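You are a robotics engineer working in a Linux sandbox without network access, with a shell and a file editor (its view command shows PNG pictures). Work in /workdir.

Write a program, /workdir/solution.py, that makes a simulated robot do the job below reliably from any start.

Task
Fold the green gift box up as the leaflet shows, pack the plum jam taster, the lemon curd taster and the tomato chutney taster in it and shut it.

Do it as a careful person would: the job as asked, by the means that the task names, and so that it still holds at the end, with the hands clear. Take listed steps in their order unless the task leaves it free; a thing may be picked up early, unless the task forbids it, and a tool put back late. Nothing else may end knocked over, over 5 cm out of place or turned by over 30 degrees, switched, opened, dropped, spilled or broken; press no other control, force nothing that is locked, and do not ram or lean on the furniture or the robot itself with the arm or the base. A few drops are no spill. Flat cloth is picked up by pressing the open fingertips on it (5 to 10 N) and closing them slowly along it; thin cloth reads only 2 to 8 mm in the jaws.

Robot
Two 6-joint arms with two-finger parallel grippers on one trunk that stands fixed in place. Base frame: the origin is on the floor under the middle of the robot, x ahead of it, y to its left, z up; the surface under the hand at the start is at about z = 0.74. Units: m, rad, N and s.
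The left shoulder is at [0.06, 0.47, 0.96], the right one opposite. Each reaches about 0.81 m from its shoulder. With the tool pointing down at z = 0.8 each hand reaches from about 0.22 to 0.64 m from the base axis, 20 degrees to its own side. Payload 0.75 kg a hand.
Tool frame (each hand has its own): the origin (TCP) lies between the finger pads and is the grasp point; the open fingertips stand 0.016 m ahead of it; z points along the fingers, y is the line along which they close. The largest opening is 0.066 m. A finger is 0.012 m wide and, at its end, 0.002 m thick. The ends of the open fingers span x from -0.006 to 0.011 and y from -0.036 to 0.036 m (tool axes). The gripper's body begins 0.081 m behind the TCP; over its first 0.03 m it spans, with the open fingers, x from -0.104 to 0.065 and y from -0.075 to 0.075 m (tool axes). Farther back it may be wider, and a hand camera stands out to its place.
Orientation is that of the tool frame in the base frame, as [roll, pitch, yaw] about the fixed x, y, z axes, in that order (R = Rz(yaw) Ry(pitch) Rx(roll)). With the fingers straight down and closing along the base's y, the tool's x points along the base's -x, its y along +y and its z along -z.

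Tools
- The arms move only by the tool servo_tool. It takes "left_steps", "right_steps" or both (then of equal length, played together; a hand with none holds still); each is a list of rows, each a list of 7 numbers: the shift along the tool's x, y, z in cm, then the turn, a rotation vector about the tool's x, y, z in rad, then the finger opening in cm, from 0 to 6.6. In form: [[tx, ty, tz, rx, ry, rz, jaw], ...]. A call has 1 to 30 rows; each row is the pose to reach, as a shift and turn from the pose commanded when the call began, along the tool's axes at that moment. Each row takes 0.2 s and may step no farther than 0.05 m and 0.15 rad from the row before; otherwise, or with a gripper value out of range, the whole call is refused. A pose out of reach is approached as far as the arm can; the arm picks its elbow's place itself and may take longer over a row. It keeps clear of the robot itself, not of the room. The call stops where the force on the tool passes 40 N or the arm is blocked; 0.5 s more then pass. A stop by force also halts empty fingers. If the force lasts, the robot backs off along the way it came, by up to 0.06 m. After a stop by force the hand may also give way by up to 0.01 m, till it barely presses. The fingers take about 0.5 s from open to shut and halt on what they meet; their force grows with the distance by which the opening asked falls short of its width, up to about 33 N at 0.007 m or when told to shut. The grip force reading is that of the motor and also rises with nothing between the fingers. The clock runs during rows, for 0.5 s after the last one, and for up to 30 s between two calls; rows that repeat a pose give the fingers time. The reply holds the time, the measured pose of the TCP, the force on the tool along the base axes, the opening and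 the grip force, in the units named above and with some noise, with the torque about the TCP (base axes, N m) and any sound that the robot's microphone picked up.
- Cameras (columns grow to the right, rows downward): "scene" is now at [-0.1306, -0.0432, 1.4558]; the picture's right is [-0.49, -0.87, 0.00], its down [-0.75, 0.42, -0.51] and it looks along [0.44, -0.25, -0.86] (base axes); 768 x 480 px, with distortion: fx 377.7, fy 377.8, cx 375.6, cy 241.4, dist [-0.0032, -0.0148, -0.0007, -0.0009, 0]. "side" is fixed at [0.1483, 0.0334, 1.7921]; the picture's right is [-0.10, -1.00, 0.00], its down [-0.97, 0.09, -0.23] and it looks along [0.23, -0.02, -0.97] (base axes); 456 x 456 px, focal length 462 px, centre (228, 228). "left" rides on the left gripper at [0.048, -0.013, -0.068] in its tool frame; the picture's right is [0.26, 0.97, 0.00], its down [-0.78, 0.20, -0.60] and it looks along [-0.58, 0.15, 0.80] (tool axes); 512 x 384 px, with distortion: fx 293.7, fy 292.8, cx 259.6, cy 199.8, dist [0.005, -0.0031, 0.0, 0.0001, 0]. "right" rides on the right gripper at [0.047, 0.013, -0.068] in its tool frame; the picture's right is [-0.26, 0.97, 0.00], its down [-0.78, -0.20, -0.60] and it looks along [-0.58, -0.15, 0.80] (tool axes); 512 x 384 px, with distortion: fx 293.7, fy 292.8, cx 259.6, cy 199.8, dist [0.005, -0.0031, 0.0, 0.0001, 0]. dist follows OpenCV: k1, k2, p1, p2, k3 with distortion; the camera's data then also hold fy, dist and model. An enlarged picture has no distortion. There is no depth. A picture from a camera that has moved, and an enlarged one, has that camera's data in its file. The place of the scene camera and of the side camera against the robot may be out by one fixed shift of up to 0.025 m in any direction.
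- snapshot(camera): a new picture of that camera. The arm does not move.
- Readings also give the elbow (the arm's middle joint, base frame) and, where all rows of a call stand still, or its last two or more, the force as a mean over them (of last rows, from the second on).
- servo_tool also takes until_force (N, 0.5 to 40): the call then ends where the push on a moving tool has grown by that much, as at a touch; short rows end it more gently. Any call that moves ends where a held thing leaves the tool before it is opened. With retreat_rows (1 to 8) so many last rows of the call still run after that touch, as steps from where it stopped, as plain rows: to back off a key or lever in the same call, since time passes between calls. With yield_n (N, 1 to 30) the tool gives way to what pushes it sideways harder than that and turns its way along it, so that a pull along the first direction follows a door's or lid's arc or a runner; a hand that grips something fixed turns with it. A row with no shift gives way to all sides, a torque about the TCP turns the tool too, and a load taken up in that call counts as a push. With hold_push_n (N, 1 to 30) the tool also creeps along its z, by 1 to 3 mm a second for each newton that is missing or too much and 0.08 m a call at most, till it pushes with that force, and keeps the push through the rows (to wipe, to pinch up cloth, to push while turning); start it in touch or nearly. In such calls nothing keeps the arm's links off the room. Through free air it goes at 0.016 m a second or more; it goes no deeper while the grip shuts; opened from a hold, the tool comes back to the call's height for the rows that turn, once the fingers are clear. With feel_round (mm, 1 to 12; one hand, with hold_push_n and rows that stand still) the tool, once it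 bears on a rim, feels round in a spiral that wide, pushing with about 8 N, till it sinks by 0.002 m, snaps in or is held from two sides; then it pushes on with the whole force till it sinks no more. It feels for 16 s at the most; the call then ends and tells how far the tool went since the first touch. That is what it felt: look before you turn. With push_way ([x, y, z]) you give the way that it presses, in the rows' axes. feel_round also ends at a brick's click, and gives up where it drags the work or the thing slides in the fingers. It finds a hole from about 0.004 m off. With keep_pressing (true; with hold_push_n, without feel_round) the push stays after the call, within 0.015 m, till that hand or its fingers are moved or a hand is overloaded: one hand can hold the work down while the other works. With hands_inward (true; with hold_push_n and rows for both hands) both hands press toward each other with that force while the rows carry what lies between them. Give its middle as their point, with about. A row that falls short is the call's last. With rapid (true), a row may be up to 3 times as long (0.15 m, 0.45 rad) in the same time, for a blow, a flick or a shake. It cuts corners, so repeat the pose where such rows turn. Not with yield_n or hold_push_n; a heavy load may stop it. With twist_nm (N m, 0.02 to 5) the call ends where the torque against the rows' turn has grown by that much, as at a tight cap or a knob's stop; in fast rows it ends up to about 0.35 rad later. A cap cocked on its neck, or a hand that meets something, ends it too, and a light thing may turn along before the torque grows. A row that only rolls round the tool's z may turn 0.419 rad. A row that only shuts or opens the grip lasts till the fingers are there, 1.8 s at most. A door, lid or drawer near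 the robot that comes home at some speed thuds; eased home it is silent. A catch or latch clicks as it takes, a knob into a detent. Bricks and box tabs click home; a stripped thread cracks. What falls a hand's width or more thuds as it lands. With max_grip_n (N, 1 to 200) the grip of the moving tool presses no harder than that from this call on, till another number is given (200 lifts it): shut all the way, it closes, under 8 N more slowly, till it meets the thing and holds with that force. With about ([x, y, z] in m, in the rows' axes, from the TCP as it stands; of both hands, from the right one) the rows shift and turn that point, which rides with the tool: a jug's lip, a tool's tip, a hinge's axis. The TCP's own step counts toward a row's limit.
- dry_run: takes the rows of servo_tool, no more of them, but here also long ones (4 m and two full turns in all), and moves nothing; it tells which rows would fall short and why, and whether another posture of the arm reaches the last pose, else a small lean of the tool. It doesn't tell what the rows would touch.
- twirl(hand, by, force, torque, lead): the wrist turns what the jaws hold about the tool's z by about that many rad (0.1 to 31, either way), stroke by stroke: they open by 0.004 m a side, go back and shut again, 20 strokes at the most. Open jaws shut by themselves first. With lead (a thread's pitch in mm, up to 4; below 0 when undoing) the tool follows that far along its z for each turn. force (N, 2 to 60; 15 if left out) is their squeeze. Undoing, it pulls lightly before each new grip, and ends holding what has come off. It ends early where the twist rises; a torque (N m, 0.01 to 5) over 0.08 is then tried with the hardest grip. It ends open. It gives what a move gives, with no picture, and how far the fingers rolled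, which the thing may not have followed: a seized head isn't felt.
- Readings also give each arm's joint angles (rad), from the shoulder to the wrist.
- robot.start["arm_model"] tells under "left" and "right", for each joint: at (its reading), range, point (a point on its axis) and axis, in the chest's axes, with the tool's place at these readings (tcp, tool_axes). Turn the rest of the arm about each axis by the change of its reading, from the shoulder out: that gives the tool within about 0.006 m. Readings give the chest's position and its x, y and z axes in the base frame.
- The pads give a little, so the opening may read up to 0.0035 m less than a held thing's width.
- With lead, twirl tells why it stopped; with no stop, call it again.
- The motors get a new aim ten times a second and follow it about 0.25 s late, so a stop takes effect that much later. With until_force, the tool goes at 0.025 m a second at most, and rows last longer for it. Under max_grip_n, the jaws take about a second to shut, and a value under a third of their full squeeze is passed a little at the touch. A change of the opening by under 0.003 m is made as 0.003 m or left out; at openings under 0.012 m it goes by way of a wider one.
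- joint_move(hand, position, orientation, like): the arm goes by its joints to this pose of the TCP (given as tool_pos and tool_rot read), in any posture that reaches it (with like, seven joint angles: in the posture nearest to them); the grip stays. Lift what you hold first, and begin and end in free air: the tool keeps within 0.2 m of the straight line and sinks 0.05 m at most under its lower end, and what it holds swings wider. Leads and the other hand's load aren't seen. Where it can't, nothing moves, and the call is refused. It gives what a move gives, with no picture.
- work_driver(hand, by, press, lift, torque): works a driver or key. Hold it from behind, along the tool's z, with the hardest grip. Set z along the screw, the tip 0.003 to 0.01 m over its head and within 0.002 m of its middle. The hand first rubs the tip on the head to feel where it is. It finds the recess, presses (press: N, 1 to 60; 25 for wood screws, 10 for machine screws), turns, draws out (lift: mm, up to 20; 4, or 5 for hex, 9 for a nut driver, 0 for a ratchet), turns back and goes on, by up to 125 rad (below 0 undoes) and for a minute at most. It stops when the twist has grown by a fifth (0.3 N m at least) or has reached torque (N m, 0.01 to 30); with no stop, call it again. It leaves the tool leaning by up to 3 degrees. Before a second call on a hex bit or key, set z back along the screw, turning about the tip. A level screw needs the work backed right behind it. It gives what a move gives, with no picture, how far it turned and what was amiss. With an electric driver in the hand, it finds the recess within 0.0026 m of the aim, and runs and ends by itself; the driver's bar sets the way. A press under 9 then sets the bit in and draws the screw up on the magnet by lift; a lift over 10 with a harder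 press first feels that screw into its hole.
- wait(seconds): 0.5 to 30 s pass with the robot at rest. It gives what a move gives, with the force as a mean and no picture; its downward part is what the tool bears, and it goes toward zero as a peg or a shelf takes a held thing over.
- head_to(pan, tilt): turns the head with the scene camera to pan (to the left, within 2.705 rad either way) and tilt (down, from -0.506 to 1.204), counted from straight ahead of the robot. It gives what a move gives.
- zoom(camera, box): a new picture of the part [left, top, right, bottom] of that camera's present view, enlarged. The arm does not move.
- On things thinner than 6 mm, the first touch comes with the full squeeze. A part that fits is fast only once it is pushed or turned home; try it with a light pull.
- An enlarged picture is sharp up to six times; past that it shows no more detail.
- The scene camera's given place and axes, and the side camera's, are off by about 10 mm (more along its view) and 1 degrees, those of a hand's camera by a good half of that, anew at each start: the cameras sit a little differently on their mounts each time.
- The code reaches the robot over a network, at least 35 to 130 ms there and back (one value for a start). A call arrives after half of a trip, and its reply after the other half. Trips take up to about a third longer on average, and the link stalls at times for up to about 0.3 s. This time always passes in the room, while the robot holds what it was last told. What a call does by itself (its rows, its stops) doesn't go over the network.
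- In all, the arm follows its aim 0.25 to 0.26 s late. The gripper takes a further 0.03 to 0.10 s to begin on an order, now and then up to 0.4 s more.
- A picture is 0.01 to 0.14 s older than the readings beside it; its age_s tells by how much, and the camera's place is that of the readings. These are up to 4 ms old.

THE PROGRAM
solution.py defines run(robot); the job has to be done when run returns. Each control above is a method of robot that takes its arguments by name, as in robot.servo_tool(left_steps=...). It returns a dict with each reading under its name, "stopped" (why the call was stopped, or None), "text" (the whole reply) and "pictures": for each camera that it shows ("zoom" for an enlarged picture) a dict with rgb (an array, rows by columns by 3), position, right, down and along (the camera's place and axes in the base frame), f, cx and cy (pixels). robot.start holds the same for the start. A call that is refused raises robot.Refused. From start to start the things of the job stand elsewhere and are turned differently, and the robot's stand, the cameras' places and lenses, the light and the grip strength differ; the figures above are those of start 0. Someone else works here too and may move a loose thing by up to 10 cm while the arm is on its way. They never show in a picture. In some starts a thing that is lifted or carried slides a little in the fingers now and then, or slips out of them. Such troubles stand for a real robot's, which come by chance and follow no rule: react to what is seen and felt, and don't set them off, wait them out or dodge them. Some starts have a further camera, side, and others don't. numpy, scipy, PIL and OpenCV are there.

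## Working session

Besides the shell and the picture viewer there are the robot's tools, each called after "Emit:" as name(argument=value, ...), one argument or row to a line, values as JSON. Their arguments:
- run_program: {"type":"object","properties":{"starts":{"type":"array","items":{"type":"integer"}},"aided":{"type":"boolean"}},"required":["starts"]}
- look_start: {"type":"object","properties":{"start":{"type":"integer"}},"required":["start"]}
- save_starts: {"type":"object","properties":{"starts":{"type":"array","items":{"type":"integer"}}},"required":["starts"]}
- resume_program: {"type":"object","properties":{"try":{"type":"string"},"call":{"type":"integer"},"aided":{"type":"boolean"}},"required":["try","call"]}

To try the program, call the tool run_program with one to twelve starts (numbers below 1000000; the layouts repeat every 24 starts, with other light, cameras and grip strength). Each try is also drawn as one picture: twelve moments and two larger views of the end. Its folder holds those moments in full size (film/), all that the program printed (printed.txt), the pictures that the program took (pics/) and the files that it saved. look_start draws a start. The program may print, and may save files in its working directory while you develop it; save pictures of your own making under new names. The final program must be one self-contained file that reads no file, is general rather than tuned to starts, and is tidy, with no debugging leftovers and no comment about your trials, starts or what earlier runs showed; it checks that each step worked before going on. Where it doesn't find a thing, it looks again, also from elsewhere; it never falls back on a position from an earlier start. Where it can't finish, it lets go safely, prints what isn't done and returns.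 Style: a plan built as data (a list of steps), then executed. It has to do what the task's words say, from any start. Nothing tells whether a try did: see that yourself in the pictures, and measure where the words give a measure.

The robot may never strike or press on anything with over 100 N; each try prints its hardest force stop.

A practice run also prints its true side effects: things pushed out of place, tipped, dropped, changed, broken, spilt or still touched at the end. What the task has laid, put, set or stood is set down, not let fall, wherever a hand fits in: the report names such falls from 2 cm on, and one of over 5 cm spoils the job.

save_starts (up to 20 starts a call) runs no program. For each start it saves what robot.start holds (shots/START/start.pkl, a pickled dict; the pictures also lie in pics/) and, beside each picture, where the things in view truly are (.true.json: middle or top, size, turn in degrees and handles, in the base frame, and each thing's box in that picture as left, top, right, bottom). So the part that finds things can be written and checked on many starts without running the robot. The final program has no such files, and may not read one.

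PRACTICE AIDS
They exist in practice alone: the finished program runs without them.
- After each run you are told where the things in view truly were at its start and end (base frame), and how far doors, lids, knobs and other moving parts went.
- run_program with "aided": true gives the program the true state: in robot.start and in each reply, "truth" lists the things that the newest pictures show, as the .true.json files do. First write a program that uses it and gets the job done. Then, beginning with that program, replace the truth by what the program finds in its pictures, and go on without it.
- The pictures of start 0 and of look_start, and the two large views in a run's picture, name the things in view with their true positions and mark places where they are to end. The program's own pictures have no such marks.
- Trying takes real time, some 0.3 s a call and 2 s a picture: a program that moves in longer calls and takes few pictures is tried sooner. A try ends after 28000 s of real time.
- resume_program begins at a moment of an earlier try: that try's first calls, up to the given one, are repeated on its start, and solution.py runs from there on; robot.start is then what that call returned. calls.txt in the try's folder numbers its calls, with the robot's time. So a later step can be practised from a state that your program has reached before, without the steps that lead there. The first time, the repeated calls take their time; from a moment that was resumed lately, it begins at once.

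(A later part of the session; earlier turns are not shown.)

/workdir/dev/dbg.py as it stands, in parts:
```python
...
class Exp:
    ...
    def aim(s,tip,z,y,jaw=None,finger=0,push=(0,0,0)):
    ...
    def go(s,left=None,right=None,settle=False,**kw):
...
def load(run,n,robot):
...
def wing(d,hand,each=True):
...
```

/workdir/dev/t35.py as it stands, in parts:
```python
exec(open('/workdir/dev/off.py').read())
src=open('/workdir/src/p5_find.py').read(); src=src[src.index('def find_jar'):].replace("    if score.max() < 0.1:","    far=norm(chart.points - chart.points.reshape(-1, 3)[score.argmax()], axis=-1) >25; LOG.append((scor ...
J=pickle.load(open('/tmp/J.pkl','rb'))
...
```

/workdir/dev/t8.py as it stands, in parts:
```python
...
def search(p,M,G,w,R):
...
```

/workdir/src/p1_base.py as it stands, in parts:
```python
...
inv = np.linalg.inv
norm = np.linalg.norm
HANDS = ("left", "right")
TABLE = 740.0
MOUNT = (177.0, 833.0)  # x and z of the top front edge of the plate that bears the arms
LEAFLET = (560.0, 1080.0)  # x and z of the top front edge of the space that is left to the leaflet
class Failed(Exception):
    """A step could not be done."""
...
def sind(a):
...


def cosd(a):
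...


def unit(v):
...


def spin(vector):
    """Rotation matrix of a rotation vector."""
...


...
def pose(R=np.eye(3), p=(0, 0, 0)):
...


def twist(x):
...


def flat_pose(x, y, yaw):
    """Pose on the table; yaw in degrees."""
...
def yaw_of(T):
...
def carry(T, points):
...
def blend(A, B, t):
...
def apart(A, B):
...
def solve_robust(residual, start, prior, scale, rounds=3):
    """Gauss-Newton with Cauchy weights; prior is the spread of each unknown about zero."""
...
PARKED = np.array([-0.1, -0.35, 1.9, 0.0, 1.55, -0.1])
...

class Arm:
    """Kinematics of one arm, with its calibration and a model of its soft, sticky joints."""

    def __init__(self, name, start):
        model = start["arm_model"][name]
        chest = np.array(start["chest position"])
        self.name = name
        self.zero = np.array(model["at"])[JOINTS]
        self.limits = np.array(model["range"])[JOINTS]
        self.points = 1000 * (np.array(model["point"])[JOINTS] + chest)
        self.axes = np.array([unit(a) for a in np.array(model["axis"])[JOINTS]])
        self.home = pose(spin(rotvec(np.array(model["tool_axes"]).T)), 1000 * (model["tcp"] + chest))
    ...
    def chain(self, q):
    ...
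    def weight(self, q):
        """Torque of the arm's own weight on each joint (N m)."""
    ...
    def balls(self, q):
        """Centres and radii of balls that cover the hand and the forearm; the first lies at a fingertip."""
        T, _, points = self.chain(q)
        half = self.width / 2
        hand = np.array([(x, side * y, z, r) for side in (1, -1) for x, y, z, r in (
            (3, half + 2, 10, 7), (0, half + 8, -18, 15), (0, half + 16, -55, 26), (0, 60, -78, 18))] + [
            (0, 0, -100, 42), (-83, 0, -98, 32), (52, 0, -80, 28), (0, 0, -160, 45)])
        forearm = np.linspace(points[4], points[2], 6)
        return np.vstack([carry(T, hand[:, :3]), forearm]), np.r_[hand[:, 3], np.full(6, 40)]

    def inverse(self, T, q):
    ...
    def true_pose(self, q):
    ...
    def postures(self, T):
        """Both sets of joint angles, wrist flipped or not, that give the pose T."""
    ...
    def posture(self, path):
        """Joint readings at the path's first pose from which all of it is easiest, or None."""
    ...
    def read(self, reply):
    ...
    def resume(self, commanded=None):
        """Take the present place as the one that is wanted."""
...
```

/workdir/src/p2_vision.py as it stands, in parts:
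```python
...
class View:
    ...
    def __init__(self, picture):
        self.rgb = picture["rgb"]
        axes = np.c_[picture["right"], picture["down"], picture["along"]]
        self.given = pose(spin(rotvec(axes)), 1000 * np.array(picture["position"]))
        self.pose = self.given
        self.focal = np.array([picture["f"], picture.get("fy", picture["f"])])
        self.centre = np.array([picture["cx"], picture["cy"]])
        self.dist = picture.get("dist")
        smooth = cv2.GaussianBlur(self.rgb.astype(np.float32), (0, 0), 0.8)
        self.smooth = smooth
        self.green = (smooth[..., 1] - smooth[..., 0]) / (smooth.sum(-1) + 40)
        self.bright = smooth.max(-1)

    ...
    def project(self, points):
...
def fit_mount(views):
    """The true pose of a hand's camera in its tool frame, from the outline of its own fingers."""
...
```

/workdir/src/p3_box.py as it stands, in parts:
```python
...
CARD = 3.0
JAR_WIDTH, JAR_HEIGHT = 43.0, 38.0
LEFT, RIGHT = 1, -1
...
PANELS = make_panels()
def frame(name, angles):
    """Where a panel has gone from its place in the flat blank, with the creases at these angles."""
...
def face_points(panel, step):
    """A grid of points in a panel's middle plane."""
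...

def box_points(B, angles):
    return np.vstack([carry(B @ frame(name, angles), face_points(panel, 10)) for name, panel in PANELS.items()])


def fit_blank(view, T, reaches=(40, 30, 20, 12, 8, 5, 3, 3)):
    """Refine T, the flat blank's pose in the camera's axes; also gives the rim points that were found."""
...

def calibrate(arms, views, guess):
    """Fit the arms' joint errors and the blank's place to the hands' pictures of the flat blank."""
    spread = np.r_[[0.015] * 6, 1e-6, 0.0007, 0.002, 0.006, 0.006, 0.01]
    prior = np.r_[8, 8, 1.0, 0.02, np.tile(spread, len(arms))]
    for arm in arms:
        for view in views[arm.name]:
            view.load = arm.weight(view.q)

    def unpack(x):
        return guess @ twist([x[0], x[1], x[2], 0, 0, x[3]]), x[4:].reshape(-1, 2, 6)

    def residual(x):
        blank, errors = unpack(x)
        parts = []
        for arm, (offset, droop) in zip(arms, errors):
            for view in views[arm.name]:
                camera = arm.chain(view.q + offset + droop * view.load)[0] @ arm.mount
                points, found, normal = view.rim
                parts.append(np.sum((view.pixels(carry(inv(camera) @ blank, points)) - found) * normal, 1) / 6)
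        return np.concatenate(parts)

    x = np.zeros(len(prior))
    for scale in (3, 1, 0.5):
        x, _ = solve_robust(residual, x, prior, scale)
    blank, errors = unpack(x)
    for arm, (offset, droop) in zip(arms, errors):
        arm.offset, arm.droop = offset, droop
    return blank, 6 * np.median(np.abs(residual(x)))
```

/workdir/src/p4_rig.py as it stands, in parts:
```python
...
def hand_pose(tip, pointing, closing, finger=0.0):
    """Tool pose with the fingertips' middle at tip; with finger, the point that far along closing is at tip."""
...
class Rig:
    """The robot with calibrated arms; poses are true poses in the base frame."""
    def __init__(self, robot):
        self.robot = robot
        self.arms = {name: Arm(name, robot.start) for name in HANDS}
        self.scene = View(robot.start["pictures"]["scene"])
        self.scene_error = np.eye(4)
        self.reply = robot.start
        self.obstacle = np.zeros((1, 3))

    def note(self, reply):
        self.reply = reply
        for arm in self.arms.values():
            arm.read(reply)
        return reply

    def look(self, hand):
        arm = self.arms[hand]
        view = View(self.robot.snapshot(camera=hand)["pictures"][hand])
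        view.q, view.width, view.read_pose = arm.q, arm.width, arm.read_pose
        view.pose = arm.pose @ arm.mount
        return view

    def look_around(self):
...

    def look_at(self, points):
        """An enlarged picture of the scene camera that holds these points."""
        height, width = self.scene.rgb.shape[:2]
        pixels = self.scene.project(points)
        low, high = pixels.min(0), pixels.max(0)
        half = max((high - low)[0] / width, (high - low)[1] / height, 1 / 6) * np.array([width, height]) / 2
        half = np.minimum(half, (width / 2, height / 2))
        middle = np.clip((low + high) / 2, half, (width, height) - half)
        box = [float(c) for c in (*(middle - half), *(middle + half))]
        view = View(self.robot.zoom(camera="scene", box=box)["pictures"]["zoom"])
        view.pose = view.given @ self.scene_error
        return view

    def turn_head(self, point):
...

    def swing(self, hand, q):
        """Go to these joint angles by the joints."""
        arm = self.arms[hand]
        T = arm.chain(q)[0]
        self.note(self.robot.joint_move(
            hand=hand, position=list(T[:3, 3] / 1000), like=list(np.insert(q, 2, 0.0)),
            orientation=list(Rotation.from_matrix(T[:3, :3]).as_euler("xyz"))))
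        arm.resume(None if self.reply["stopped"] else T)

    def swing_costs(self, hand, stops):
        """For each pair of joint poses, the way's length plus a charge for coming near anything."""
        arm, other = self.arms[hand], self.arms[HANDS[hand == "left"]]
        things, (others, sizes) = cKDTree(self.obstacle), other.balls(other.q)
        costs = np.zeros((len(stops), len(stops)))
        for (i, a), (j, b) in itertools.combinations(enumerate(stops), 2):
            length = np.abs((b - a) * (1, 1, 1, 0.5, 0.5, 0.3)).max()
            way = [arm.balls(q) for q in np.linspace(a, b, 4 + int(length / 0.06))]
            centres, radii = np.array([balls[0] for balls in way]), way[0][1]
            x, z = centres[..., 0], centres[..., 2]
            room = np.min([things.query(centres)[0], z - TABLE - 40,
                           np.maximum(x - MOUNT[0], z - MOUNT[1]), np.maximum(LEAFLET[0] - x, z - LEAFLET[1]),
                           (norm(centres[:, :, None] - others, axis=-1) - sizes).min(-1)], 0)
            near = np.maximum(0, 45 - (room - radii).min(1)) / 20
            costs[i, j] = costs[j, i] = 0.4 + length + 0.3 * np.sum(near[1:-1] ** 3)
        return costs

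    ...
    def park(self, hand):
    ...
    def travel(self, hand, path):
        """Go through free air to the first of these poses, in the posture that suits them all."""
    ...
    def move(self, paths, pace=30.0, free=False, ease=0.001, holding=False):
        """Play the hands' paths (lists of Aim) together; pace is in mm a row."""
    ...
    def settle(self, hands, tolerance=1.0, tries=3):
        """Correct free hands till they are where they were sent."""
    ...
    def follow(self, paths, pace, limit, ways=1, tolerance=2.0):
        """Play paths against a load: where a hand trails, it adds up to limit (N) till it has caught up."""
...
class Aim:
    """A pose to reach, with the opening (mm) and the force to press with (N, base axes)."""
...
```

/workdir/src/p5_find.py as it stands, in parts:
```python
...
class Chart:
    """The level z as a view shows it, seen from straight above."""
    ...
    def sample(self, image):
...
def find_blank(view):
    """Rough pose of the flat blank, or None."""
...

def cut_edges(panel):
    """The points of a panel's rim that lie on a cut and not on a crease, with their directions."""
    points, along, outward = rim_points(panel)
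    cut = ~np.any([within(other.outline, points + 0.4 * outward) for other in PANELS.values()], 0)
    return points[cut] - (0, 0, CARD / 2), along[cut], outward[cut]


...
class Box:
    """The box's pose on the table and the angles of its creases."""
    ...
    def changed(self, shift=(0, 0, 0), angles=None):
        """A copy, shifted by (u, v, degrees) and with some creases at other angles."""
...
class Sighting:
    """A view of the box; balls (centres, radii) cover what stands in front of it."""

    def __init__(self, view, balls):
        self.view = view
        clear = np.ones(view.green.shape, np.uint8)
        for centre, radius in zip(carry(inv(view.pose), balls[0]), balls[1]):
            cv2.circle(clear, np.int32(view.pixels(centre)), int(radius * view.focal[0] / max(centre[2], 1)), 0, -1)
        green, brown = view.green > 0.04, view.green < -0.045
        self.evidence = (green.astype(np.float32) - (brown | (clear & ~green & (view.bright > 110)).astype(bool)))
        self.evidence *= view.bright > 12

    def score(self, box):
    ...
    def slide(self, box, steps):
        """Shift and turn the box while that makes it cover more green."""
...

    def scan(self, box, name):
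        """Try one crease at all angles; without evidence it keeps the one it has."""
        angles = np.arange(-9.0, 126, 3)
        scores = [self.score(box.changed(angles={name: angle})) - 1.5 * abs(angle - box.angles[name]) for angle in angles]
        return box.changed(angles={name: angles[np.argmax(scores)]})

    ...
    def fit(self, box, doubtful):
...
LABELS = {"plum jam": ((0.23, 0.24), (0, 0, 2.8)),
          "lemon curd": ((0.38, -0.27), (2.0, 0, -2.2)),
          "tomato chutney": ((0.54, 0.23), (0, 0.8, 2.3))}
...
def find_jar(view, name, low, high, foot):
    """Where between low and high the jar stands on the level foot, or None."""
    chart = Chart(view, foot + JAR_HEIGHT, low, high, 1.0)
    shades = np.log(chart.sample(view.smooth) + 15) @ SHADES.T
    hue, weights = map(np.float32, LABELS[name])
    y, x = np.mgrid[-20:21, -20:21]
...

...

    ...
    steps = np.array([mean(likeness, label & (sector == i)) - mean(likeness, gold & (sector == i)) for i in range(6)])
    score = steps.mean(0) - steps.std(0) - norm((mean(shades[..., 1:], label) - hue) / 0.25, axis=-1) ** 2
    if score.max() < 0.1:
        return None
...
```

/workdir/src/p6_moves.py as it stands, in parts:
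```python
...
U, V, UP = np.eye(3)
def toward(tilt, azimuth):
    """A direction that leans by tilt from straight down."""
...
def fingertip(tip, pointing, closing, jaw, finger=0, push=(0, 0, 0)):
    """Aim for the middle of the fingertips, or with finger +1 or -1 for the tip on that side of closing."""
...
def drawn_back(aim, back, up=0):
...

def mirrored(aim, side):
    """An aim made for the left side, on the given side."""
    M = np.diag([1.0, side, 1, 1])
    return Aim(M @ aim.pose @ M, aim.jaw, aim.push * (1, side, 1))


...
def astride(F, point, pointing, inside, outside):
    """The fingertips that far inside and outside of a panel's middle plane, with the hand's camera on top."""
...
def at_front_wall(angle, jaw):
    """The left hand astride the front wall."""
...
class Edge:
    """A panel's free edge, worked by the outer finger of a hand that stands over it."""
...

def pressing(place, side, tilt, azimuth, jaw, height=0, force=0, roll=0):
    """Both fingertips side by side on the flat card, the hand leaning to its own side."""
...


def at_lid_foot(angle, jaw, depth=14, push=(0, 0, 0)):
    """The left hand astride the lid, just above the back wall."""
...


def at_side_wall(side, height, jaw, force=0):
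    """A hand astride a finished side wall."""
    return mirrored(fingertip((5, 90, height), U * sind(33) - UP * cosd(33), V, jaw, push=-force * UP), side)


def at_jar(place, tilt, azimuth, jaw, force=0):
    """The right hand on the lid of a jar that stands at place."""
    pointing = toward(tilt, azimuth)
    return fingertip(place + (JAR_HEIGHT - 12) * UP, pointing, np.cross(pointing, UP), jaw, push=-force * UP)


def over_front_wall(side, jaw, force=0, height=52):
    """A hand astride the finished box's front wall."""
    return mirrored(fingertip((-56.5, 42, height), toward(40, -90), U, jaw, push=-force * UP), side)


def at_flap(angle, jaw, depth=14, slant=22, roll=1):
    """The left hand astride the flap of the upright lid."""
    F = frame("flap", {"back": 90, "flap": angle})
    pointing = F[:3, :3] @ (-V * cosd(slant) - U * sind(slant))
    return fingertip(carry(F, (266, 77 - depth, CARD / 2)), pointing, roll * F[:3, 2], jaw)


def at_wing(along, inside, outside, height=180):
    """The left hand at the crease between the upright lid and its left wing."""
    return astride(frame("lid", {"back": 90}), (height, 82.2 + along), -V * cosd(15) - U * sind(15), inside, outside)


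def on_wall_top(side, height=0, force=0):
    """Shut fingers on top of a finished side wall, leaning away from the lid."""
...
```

```bash
cd /workdir; mkdir -p old; cp -r src old/src_a; python3 - <<'E'
import re
def sub(f,a,b,n=1):
    s=open(f).read(); assert s.count(a)>=1,(f,a); open(f,'w').write(s.replace(a,b) if n==0 else s.replace(a,b,n))
# ---- p1: hand balls apart from the arm
sub('src/p1_base.py','''        T, _, points = self.chain(q)
        half = self.width / 2
        hand = np.array([(x, side * y, z, r) for side in (1, -1) for x, y, z, r in (
            (3, half + 2, 10, 7), (0, half + 8, -18, 15), (0, half + 16, -55, 26), (0, 60, -78, 18))] + [
            (0, 0, -100, 42), (-83, 0, -98, 32), (52, 0, -80, 28), (0, 0, -160, 45)])
        forearm = np.linspace(points[4], points[2], 6)
        return np.vstack([carry(T, hand[:, :3]), forearm]), np.r_[hand[:, 3], np.full(6, 40)]
''','''        T, _, points = self.chain(q + self.offset)
        centres, radii = hand_balls(T, self.width)
        return np.vstack([centres, np.linspace(points[4], points[2], 6)]), np.r_[radii, np.full(6, 40)]
''')
sub('src/p1_base.py','''cover the hand and the forearm; the first lies at a fingertip."""''','''cover the hand and the forearm."""''')
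sub('src/p1_base.py','''

class Arm:
''','''

def hand_balls(T, jaw):
    """Centres and radii of balls that cover a hand."""
    half = jaw / 2
    balls = np.array([(x, side * y, z, r) for side in (1, -1) for x, y, z, r in (
        (3, half + 2, 10, 7), (0, half + 8, -18, 15), (0, half + 16, -55, 26), (0, 60, -78, 18))] + [
        (0, 0, -100, 42), (-83, 0, -98, 30), (52, 0, -80, 26), (0, 0, -160, 45)])
    return carry(T, balls[:, :3]), balls[:, 3]


def from_mount(points):
    """Distance of points from the plate that bears the arms."""
    ahead, above = points[..., 0] - MOUNT[0], points[..., 2] - MOUNT[1]
    return np.where((ahead > 0) & (above > 0), np.hypot(ahead, above), np.maximum(ahead, above))


class Arm:
''')
# ---- p3: joint calibration
s=open('src/p3_box.py').read(); s=s[:s.index('def calibrate(')]
s=s.replace('''def box_points(B, angles):
    return np.vstack([carry(B @ frame(name, angles), face_points(panel, 10)) for name, panel in PANELS.items()])


''','')
s+='''def calibrate(arms, views, blanks):
    """Fit the arms' joint errors, the scene camera's error and the blank's places to pictures of the flat blank."""
    spread = np.r_[[0.015] * 6, 1e-6, 0.0007, 0.002, 0.006, 0.006, 0.01]
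    prior = np.r_[spread, spread, [15] * 3, [0.02] * 3, np.tile([50, 50, 1.0, 0.1], len(blanks))]

    def unpack(x):
        places = [B @ twist([*e[:3], 0, 0, e[3]]) for B, e in zip(blanks, x[30:].reshape(-1, 4))]
        return dict(zip(HANDS, x[:24].reshape(2, 2, 6))), twist(x[24:30]), places

    def residual(x):
        errors, scene_error, places = unpack(x)
        parts = []
        for place, view in ((place, view) for place, own in zip(places, views) for view in own):
            if view.hand:
                arm, (offset, droop) = arms[view.hand], errors[view.hand]
                camera = arm.chain(view.q + offset + droop * view.load)[0] @ arm.mount
            else:
                camera = view.given @ scene_error
            points, found, normal = view.rim
            parts.append(np.sum((view.pixels(carry(inv(camera) @ place, points)) - found) * normal, 1) / 6)
        return np.concatenate(parts)

    x = np.zeros(len(prior))
    for scale in (10, 3, 1, 0.5):
        x, _ = solve_robust(residual, x, prior, scale)
    if 6 * np.median(np.abs(residual(x))) > 1.2:
        raise Failed("the pictures of the blank disagree")
    errors, scene_error, places = unpack(x)
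    for hand, (offset, droop) in errors.items():
        arms[hand].offset, arms[hand].droop = offset, droop
    return scene_error, places[-1]
'''
open('src/p3_box.py','w').write(s)
sub('src/p2_vision.py','''        self.rgb = picture["rgb"]
''','''        self.rgb, self.hand = picture["rgb"], None
''')
sub('src/p2_vision.py','''        smooth = cv2.GaussianBlur(self.rgb.astype(np.float32), (0, 0), 0.8)
        self.smooth = smooth
''','''        self.smooth = smooth = cv2.GaussianBlur(self.rgb.astype(np.float32), (0, 0), 0.8)
''')
# ---- p4
sub('src/p4_rig.py','''        view.q, view.width, view.read_pose = arm.q, arm.width, arm.read_pose
''','''        view.hand, view.q, view.load = hand, arm.q, arm.weight(arm.q)
        view.width, view.read_pose = arm.width, arm.read_pose
''')
sub('src/p4_rig.py','''        self.obstacle = np.zeros((1, 3))

    def note(self, reply):
        self.reply = reply
''','''        self.obstacle = np.zeros((1, 3))
        self.clicks = 0

    def note(self, reply):
        self.reply = reply
        self.clicks += "".join(re.findall(r"heard:.*", reply["text"])).count("click")
''')
sub('src/p4_rig.py','''    def look_at(self, points):
        """An enlarged picture of the scene camera that holds these points."""
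        height, width = self.scene.rgb.shape[:2]
        pixels = self.scene.project(points)
        low, high = pixels.min(0), pixels.max(0)
''','''    def look_at(self, points, margin=12):
        """An enlarged picture of the scene camera that holds these points, with a margin in its pixels."""
        height, width = self.scene.rgb.shape[:2]
        pixels = self.scene.project(points)
        low, high = pixels.min(0) - margin, pixels.max(0) + margin
''')
sub('src/p4_rig.py','''            room = np.min([things.query(centres)[0], z - TABLE - 40,
                           np.maximum(x - MOUNT[0], z - MOUNT[1]), np.maximum(LEAFLET[0] - x, z - LEAFLET[1]),
''','''            room = np.min([things.query(centres)[0], z - TABLE - 40,
                           from_mount(centres), np.maximum(LEAFLET[0] - x, z - LEAFLET[1]),
''')
sub('src/p4_rig.py','''    def swing(self, hand, q):''','''    def balls(self):
        """Centres and radii of balls that cover both arms."""
        return [np.concatenate(part) for part in zip(*(arm.balls(arm.q) for arm in self.arms.values()))]

    def swing(self, hand, q):''')
# ---- p5
sub('src/p5_find.py',"- hue) / 0.25, axis=-1) ** 2\n    if score.max() < 0.1:","- hue) / (0.27, 0.4), axis=-1) ** 2\n    if score.max() < 0.1:")
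sub('src/p5_find.py','''def cut_edges(panel):''','''def find_clutter(view):
    """Points of the table that the leaflet or the tray covers: both are paler than the wood."""
    chart = Chart(view, TABLE, (230, -450), (800, 600), 4.0)
    warmth = chart.sample((view.smooth[..., 0] - view.smooth[..., 2]) / (view.smooth.sum(-1) + 40))
    bright, green = chart.sample(view.bright), chart.sample(view.green)
    wood = (green < -0.06) & (bright > 60)
    pale = (warmth < 0.55 * np.median(warmth[wood])) & (green < 0.02) & (bright > 0.75 * np.median(bright[wood]))
    card = cv2.dilate(np.uint8(green > 0.04), np.ones((3, 3), np.uint8))
    pale = cv2.morphologyEx(np.uint8(pale & (card == 0)), cv2.MORPH_OPEN, np.ones((2, 2), np.uint8))
    points = chart.points[pale > 0]
    return points[(points[:, 0] > 500) | (points[:, 1] < 60)]


def cut_edges(panel):''')
sub('src/p5_find.py','''    def scan(self, box, name):''','''    def search(self, box):
        """The best of the places round about."""
        shifts = itertools.product(range(-120, 121, 40), range(-120, 121, 40), (0, -25, 25))
        return max((box.changed(shift) for shift in shifts), key=self.score)

    def scan(self, box, name):''')
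# ---- p6
s=open('src/p6_moves.py').read()
s=s.replace('''def mirrored(aim, side):
    """An aim made for the left side, on the given side."""
''','''def with_jaw(aim, jaw):
    return Aim(aim.pose, jaw)


def mirrored(aim, side):
    """An aim made for the left side, on the given side."""
''')
s=s.replace('''def at_side_wall(side, height, jaw, force=0):
    """A hand astride a finished side wall."""
    return mirrored(fingertip((5, 90, height), U''','''def at_side_wall(side, height, jaw, force=0, middle=90):
    """A hand astride a finished side wall."""
    return mirrored(fingertip((5, middle, height), U''')
s=s.replace("(JAR_HEIGHT - 12) * UP","(JAR_HEIGHT - 15) * UP")
s=s.replace('''def at_flap(angle, jaw, depth=14, slant=22, roll=1):
    """The left hand astride the flap of the upright lid."""
    F = frame("flap", {"back": 90, "flap": angle})
    pointing = F[:3, :3] @ (-V * cosd(slant) - U * sind(slant))
    return fingertip(carry(F, (266, 77 - depth, CARD / 2)), pointing, roll * F[:3, 2], jaw)


def at_wing(along, inside, outside, height=180):
    """The left hand at the crease between the upright lid and its left wing."""
    return astride(frame("lid", {"back": 90}), (height, 82.2 + along), -V * cosd(15) - U * sind(15), inside, outside)
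''','''def at_flap(angles, angle, jaw):
    """The left hand astride the flap of the upright lid."""
    F = frame("flap", angles | {"flap": angle})
    return fingertip(carry(F, (266, 63, CARD / 2)), F[:3, :3] @ (-V * cosd(22) - U * sind(22)), F[:3, 2], jaw)


def at_wing(angles, along, inside, outside):
    """The left hand at the crease between the upright lid and its left wing."""
    return astride(frame("lid", angles), (180, 82.2 + along), -V * cosd(15) - U * sind(15), inside, outside)
''')
s=s.replace('''def over_front_wall(side, jaw, force=0, height=52):''','''def over_front_wall(side, jaw, force=0):''').replace("(-56.5, 42, height)","(-56.5, 42, 52)")
s=s.replace('''def pressing(place''','''def side_edge(side):
    return Edge((5, side * 165.1), side * V, 61.6, -1)


def pressing(place''')
open('src/p6_moves.py','w').write(s)
E
cat > src/p7_job.py <<'E'


# ---------------------------------------------------------------- the work on the table

SIDE = {"left": LEFT, "right": RIGHT}
LEVEL = np.array([1, 1, 0])
JAR_FOOT = TABLE + 4
JAR_POINTS = np.array([(JAR_WIDTH / 2 * r * cosd(a), JAR_WIDTH / 2 * r * sind(a), z)
                       for a in range(0, 360, 20) for r, z in ((1, 5), (1, 22), (1, JAR_HEIGHT), (0.5, JAR_HEIGHT))])


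class Job:
    """The robot and what it knows of the table; aims are given in the box's frame."""

    def __init__(self, robot):
        self.rig = Rig(robot)
        self.box, self.jars, self.clutter = None, {}, np.zeros((0, 3))
        self.blanks, self.blank_views = [], []
        self.station = self.hold = None
        self.locked = set()
        self.attempt = 0

    def things(self, without=None):
        """Points on the leaflet's foot, the tray and the jars."""
        jars = [JAR_POINTS + foot for name, foot in self.jars.items() if name != without]
        return np.vstack([np.zeros((1, 3)), self.clutter, *jars])

    def expect(self, box):
        self.box = box
        self.rig.obstacle = np.vstack([box.points(), self.things()])

    def placed(self, aim, at=None):
        B = self.box.pose if at is None else at
        return Aim(B @ aim.pose, aim.jaw, B[:3, :3] @ aim.push)

    def approach(self, hand, aims):
        """Go to the first aim, in a posture that suits them all."""
        self.rig.travel(hand, [self.placed(aim).pose for aim in aims])

    def play(self, hand, aims, pace=30, **options):
        self.rig.move({hand: [self.placed(aim) for aim in aims]}, pace, **options)

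    def place(self, hand, aims, pace=30):
        """Go through free air and come to rest exactly at the last aim."""
        self.play(hand, aims, pace, free=True)
        self.rig.settle([hand])

    def firm(self, hand, aims, pace=7, limit=6, ways=1):
        self.rig.follow({hand: [self.placed(aim) for aim in aims]}, pace, limit, ways)

    def dwell(self, seconds=8):
        """Give a crease time to set."""
        self.rig.note(self.rig.robot.wait(seconds=seconds))

    def survey(self, doubtful=()):
        """Look at the box and fit its place and its creases, the doubtful ones from scratch."""
        box = self.box
        for margin in (12, 60, 12, 60, 12):
            sighting = Sighting(self.rig.look_at(box.points(), margin), self.rig.balls())
            guess = box
            box, support = sighting.fit(sighting.search(box) if margin > 12 else box, doubtful)
            if margin == 12 and support > 25 and apart(guess.pose, box.pose)[0] < 25:
                return self.expect(box)
        raise Failed("the box does not show clearly")

    def confirm(self):
        """Before a hand comes down on the loose box: is it still where it was?"""
        before = self.box.pose
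        self.survey()
        distance, turn = apart(before, self.box.pose)
        if distance > 12 or turn > 0.08:
            raise Failed("the box has been moved")

    def find_jars(self, names=LABELS):
        """Look for jars beside the box, then all over the table; those that don't show are forgotten."""
        for name in names:
            self.jars.pop(name, None)
        for low, high in (((200, -450), (680, 220)), ((150, -600), (800, 0)), ((150, -50), (800, 550))):
            missing = [name for name in names if name not in self.jars]
            if missing:
                corners = [(x, y, JAR_FOOT + JAR_HEIGHT) for x, y in itertools.product(*zip(low, high))]
                view = self.rig.look_at(corners, 0)
                found = {name: find_jar(view, name, low, high, JAR_FOOT) for name in missing}
                self.jars.update({name: foot for name, foot in found.items() if foot is not None})
        self.expect(self.box)

    def clear_view(self):
        """Park the hands that hold nothing."""
        for hand in HANDS:
            if self.hold is None or hand != self.hold.hand:
                self.rig.park(hand)

    def take_hold(self, hold):
        if hold is not self.hold:
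            self.release()
            if hold is not None:
                hold.take(self)
                self.hold = hold
                self.survey()

    def release(self):
        hold, self.hold = self.hold, None
        if hold is not None:
            hold.release(self)
            self.rig.park(hold.hand)

    def back_off(self):
        """After a mishap: let go, draw each low hand back along its fingers and park it."""
        for hand in sorted(HANDS, key=lambda hand: self.hold is not None and hand == self.hold.hand):
            arm = self.rig.arms[hand]
            for back, up in ((85, 25), (50, 50), (0, 80)):
                if np.abs(arm.q - PARKED).max() < 0.1:
                    break
                arm.resume()
                here = Aim(arm.pose, min(66, arm.width + 14))
                try:
                    self.rig.move({hand: [here, here, drawn_back(here, back), drawn_back(here, back, up)]}, 12)
                    break
                except (Failed, self.rig.robot.Refused):
                    continue
        self.hold = self.station = None
        self.clear_view()


# ---------------------------------------------------------------- finding the blank and calibrating on it

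GAZES = ((340, 50, TABLE), (380, 300, TABLE), (380, -200, TABLE))
VIEWPOINTS = (((-90, 60, 150), 0, 0, 66), ((-60, 90, 110), 30, 40, 66), ((-60, 110, 110), 40, -30, 66),
              ((20, 110, 130), 20, 80, 66), ((-90, 40, 120), 15, -30, 40))


def find_box(job):
    job.clear_view()
    for gaze in GAZES:
        blank = find_blank(job.rig.turn_head(gaze))
        if blank is not None:
            job.expect(Box(blank))
            job.rig.turn_head(GAZES[0])
            return
    raise Failed("no green blank is in sight")


def hand_views(job, hand):
    """Pictures of the flat blank from one hand in several postures."""
    arm, side, views = job.rig.arms[hand], SIDE[hand], []
    for offset, tilt, roll, jaw in VIEWPOINTS:
        T = hand_pose(job.box.pose[:3, 3] + offset * np.array([1, side, 1]), toward(tilt, -90 * side), V)
        T = T @ pose(spin([0, 0, np.radians(roll * side)]))
        homeward = pose(p=25 * unit((arm.points[0] - T[:3, 3]) * LEVEL))
        for _ in range(12):
            if arm.posture([inv(homeward) @ T, T]) is None:
                T = homeward @ T
        job.rig.travel(hand, [T])
        job.rig.move({hand: [Aim(T, jaw)] * 2}, free=True)
        views.append(job.rig.look(hand))
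    job.rig.park(hand)
    return views


def calibrate_on_blank(job):
    """Learn how the arms and the cameras truly stand, then note what else is on the table."""
    rig = job.rig
    job.survey()
    blank, views = job.box.pose, [rig.look_at(job.box.points())]
    views[0].rim = fit_blank(views[0], inv(views[0].pose) @ blank)[1]
    for hand, arm in rig.arms.items():
        own = hand_views(job, hand)
        arm.mount = fit_mount(own + [view for earlier in job.blank_views for view in earlier if view.hand == hand])
        for view in own:
            view.pose = arm.true_pose(view.q) @ arm.mount
            guess = Sighting(view, ((), ())).slide(Box(blank), (16, 8, 4))
            view.rim = fit_blank(view, inv(view.pose) @ guess.pose)[1]
        if sum(len(view.rim[0]) > 60 for view in own) < 3:
            raise Failed(f"the {hand} hand's camera does not see the blank")
        views += [view for view in own if len(view.rim[0]) > 60]
    job.survey()
    if apart(blank, job.box.pose)[0] > 3:
        raise Failed("the box has been moved")
    rig.scene_error, blank = calibrate(rig.arms, job.blank_views + [views], job.blanks + [blank])
    job.blanks.append(blank)
    job.blank_views.append(views)
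    for arm in rig.arms.values():
        arm.read(rig.reply)
        arm.goal = arm.true_pose(arm.want)
    job.clutter = find_clutter(rig.look_around())
    job.expect(Box(flat_pose(*blank[:2, 3], yaw_of(blank))))
    job.find_jars()


# ---------------------------------------------------------------- moving the box

def room_for(aims, things):
    """How far a hand stays from things and from the arms' plate at these aims (base frame)."""
    centres, radii = (np.concatenate(part) for part in zip(*(hand_balls(aim.pose, aim.jaw) for aim in aims)))
    return np.min(things.query(centres)[0] - radii), np.min(from_mount(centres) - radii)


def fingers_on_blank(job, hand, to):
    """The aims with which shut fingers can push the flat blank all the way: a function of (share, height, force)."""
    arm, start, things = job.rig.arms[hand], job.box.pose, cKDTree(job.things())
    best = (-np.inf, None)
    for v, u, tilt, roll in itertools.product((135, 195), (0, 35), (15, 30, 42), (0, 180, 45, -45, 90, -90)):
        def finger(share, height=0, force=0, place=(u, SIDE[hand] * v, 4), tilt=tilt, roll=roll):
            tip = carry(blend(start, to, share), place) + height * UP
            away = tip - arm.points[0]
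            pointing = toward(tilt, np.degrees(np.arctan2(away[1], away[0])))
            return fingertip(tip, pointing, spin(pointing * np.radians(roll)) @ np.cross(UP, pointing), 0, push=-force * UP)

        way = [finger(0, 130), finger(0), finger(0.5), finger(1), finger(1, 130)]
        room = min(*room_for(way, things), 10)
        if room > best[0] and arm.posture([aim.pose for aim in way]) is not None:
            best = room, finger
    if best[1] is None:
        raise Failed(f"the {hand} hand can't reach the blank")
    return best[1]


def slide_blank(job, to):
    """Slide the flat blank under the fingertips of both hands."""
    rig, fingers = job.rig, {hand: fingers_on_blank(job, hand, to) for hand in HANDS}

    def both(*stops):
        return {hand: [finger(*stop) for stop in stops] for hand, finger in fingers.items()}

    for hand, way in both((0, 130), (0,), (0.5,), (1,), (1, 130)).items():
        rig.travel(hand, [aim.pose for aim in way])
    job.confirm()
    rig.move(both((0, 130), (0, 8)), free=True)
    rig.settle(HANDS)
    rig.move(both((0,), (0, 0, 16)), 6)
    rig.follow(both(*((share, 0, 16) for share in (0.25, 0.5, 0.75, 1))), 6, 14, LEVEL)
    rig.move(both((1,), (1, 11), (1, 130)), 20)


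def haul(job, to, way_in, afterwards=()):
    """Grip the box with the left hand at the last of three aims, slide it along and let go."""
    start, grip = job.box.pose, with_jaw(way_in[-1], 0)
    job.rig.travel("left", [start @ aim.pose for aim in way_in] + [to @ aim.pose for aim in way_in[::-1]])
    job.confirm()
    job.place("left", way_in[:2])
    job.place("left", way_in[2:], 15)
    job.play("left", [grip] * 3)
    job.rig.follow({"left": [job.placed(grip, blend(start, to, share)) for share in (0.5, 1)]}, 7, 4)
    job.expect(Box(to, job.box.angles))
    if afterwards:
        job.play("left", afterwards, 5)
    job.play("left", way_in[-1:] * 2 + way_in[::-1], 15)


def move_box(job, to):
    """Move the box by the best handle that it has so far."""
    angles = job.box.angles
    if "left" in job.locked:
        at = at_side_wall(LEFT, 40, 30)
        haul(job, to, [drawn_back(at, 80), drawn_back(at, 45), at])
    elif angles["front"] > 60:
        at = at_front_wall(angles["front"], 36)
        haul(job, to, [drawn_back(at, 35, 80), drawn_back(at, 35), at], [at_front_wall(93, 0)])
    elif angles["back"] > 45:
        beside = at_lid_foot(angles["back"], 44, -70)
        haul(job, to, [drawn_back(beside, 0, 60), beside, at_lid_foot(angles["back"], 44)])
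    else:
        slide_blank(job, to)
    job.expect(Box(to, angles))


class Station:
    """Where the box stands for a stage of the work. It may shift to the left, and ahead within play,
    to keep the box clear of other things and to leave the right hand room at these aims."""

    def __init__(self, x, y, yaw, play=(0, 0), aims=()):
        self.x, self.y, self.yaw, self.play, self.aims = x, y, yaw, play, aims

    def choose(self, job):
        things, best = cKDTree(job.things()), (-np.inf, None)
        for dx, dy in sorted(itertools.product(range(self.play[0], self.play[1] + 1, 8), range(0, 49, 8)), key=norm):
            box = Box(flat_pose(self.x + dx, self.y + dy, self.yaw), job.box.angles)
            aims = [job.placed(aim, box.pose) for aim in self.aims]
            room = min(things.query(box.points())[0].min(), room_for(aims, things)[0] + 4 if aims else 12, 12)
            if room > best[0] + 1 and all(job.rig.arms["right"].posture([aim.pose]) is not None for aim in aims):
                best = room, box.pose
        return flat_pose(self.x, self.y, self.yaw) if best[1] is None else best[1]

    def bring(self, job):
        to = self.choose(job)
        for slack in (4 if job.station is self else 1, 1, 1.5, 2):
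            distance, turn = apart(job.box.pose, to)
            if distance < 7 * slack and turn < 0.05 * slack:
                job.station = self
                return
            job.release()
            job.survey()
            move_box(job, to)
            job.clear_view()
            job.survey()
        raise Failed("the box won't go to its place")


# ---------------------------------------------------------------- holding the box

class Pin:
    """Fingertips that press the box's floor onto the table."""

    def __init__(self, hand, place, tilt, azimuth, jaw, shove=0, roll=0, height=120):
        self.hand, self.shove, self.height = hand, shove, height
        self.aim = pressing(place, SIDE[hand], tilt, azimuth, jaw, roll)

    def take(self, job):
        arm, above = job.rig.arms[self.hand], drawn_back(self.aim, 20, self.height)
        job.approach(self.hand, [above, self.aim])
        job.confirm()
        job.place(self.hand, [above, drawn_back(self.aim, 20, self.height - 20)])
        job.place(self.hand, [drawn_back(self.aim, 0, 10)])
        force = 18
        job.play(self.hand, [self.aim, Aim(self.aim.pose, None, -force * UP)], 4)
        for _ in range(4):
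            force = np.clip(force + 0.55 * (29 - norm(arm.force)), 10, 32)
            job.play(self.hand, [Aim(self.aim.pose, None, self.shove * U - force * UP)])
            if abs(29 - norm(arm.force)) < 2.5:
                break

    def release(self, job):
        here = Aim(job.rig.arms[self.hand].goal)
        job.rig.move({self.hand: [here, drawn_back(here, 0, 12), drawn_back(here, 20, self.height)]}, 20)


class LidHold:
    """The left hand holds the back wall upright and presses it down, by the lid's foot."""

    hand = "left"

    def take(self, job):
        angle = job.box.angles["back"]
        beside, at = at_lid_foot(angle, 44, -70), at_lid_foot(angle, 44)
        job.approach("left", [drawn_back(beside, 0, 60), beside, at, at_lid_foot(91, 0)])
        job.confirm()
        job.place("left", [beside])
        job.place("left", [at], 15)
        job.play("left", [with_jaw(at, 0)] * 3)
        job.firm("left", [at_lid_foot(max(angle, 82), 0, push=-4 * UP), at_lid_foot(91, 0, push=-8 * UP)], ways=LEVEL)
        job.expect(job.box.changed(angles={"back": 90}))

    def release(self, job):
        beside = at_lid_foot(88, 44, -70)
        job.play("left", [at_lid_foot(89, 0)] + [at_lid_foot(89, 44)] * 3 + [beside, drawn_back(beside, 0, 80)])


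class FrontHold:
    """A hand grips the finished box's front wall and presses it down."""

    def __init__(self, hand):
        self.hand, self.aim = hand, over_front_wall(SIDE[hand], 30)

    def take(self, job):
        job.approach(self.hand, [drawn_back(self.aim, 70), self.aim])
        job.confirm()
        job.place(self.hand, [drawn_back(self.aim, 35)])
        job.place(self.hand, [self.aim], 12)
        job.play(self.hand, [with_jaw(self.aim, 0)] * 4 + [Aim(self.aim.pose, 0, -14 * UP)])

    def release(self, job):
        job.play(self.hand, [with_jaw(self.aim, 0), self.aim, self.aim, drawn_back(self.aim, 70)], 20)


class TopHold:
    """The right hand presses on top of the right side wall, out of the lid's way."""

    hand = "right"

    def take(self, job):
        job.approach("right", [drawn_back(on_wall_top(RIGHT, 8), 50), on_wall_top(RIGHT)])
        job.confirm()
        job.place("right", [drawn_back(on_wall_top(RIGHT, 8), 50), on_wall_top(RIGHT, 8)])
        job.play("right", [on_wall_top(RIGHT), on_wall_top(RIGHT, 0, 15)], 3)

    def release(self, job):
        job.play("right", [on_wall_top(RIGHT), on_wall_top(RIGHT, 12), drawn_back(on_wall_top(RIGHT, 100), 20)], 20)
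E
python3 - <<'E'
s=open('/workdir/src/p6_moves.py').read()
a=s.index('def pressing('); b=s.index('def at_lid_foot')
s=s[:a]+'''def pressing(place, side, tilt, azimuth, jaw, roll):
    """Both fingertips side by side on the flat card, the hand leaning to its own side."""
    pointing = toward(tilt, -side * azimuth)
    closing = spin(pointing * np.radians(roll)) @ np.cross(UP, pointing)
    return fingertip((*place, CARD + 5 * sind(tilt)), pointing, closing, jaw)


'''+s[b:]
s=s.replace('''def over_front_wall(side, jaw, force=0):''','''def over_front_wall(side, jaw):''').replace("toward(40, -90), U, jaw, push=-force * UP)","toward(40, -90), U, jaw)")
s=s.replace('''def at_jar(place, tilt, azimuth, jaw, force=0):''','''def at_jar(place, tilt, azimuth, jaw):''').replace("np.cross(pointing, UP), jaw, push=-force * UP)","np.cross(pointing, UP), jaw)")
open('/workdir/src/p6_moves.py','w').write(s)
s=open('/workdir/src/p5_find.py').read()
s=s.replace('''    def __init__(self, view, balls):
        self.view = view
        clear = np.ones(view.green.shape, np.uint8)
        for centre, radius in zip(carry(inv(view.pose), balls[0]), balls[1]):
''','''    def __init__(self, view, balls=((), ())):
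        self.view = view
        clear = np.ones(view.green.shape, np.uint8)
        for centre, radius in zip(*balls):
            centre = carry(inv(view.pose), centre)
''')
open('/workdir/src/p5_find.py','w').write(s)
s=open('/workdir/src/p7_job.py').read().replace("Sighting(view, ((), ()))","Sighting(view)"); open('/workdir/src/p7_job.py','w').write(s)
E
grep -h "HEARD" runs/08[1-5]*/printed.txt | head; python3 -c "
import pickle; s=pickle.load(open('/workdir/shots/0/start.pkl','rb')); print([k for k in s]); print(s['text'][:200] if 'text' in s else None)"
```

```text
HEARD 616 ['heard: click, click']
['stopped', 'text', 'time', 'left_tool_pos', 'left_tool_rot', 'left_force', 'left_ft_torque', 'left_width', 'left_gripper_force', 'left_joint angles', 'left_elbow', 'right_tool_pos', 'right_tool_rot', 'right_force', 'right_ft_torque', 'right_width', 'right_gripper_force', 'right_joint angles', 'right_elbow', 'chest position', 'chest axes', 'head pan, tilt', 'pictures', 'arm_model']
time: 0.0
left_tool_pos: [0.3521, -0.0024, 0.9847]
left_tool_rot: [3.124, -0.014, 3.137]
left_force: [-0.9, 0.9, -1.4]
left_ft_torque: [0.01, -0.03, 0.02]
left_width: 0.066
left_gripper_force: 0.0
lef
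```

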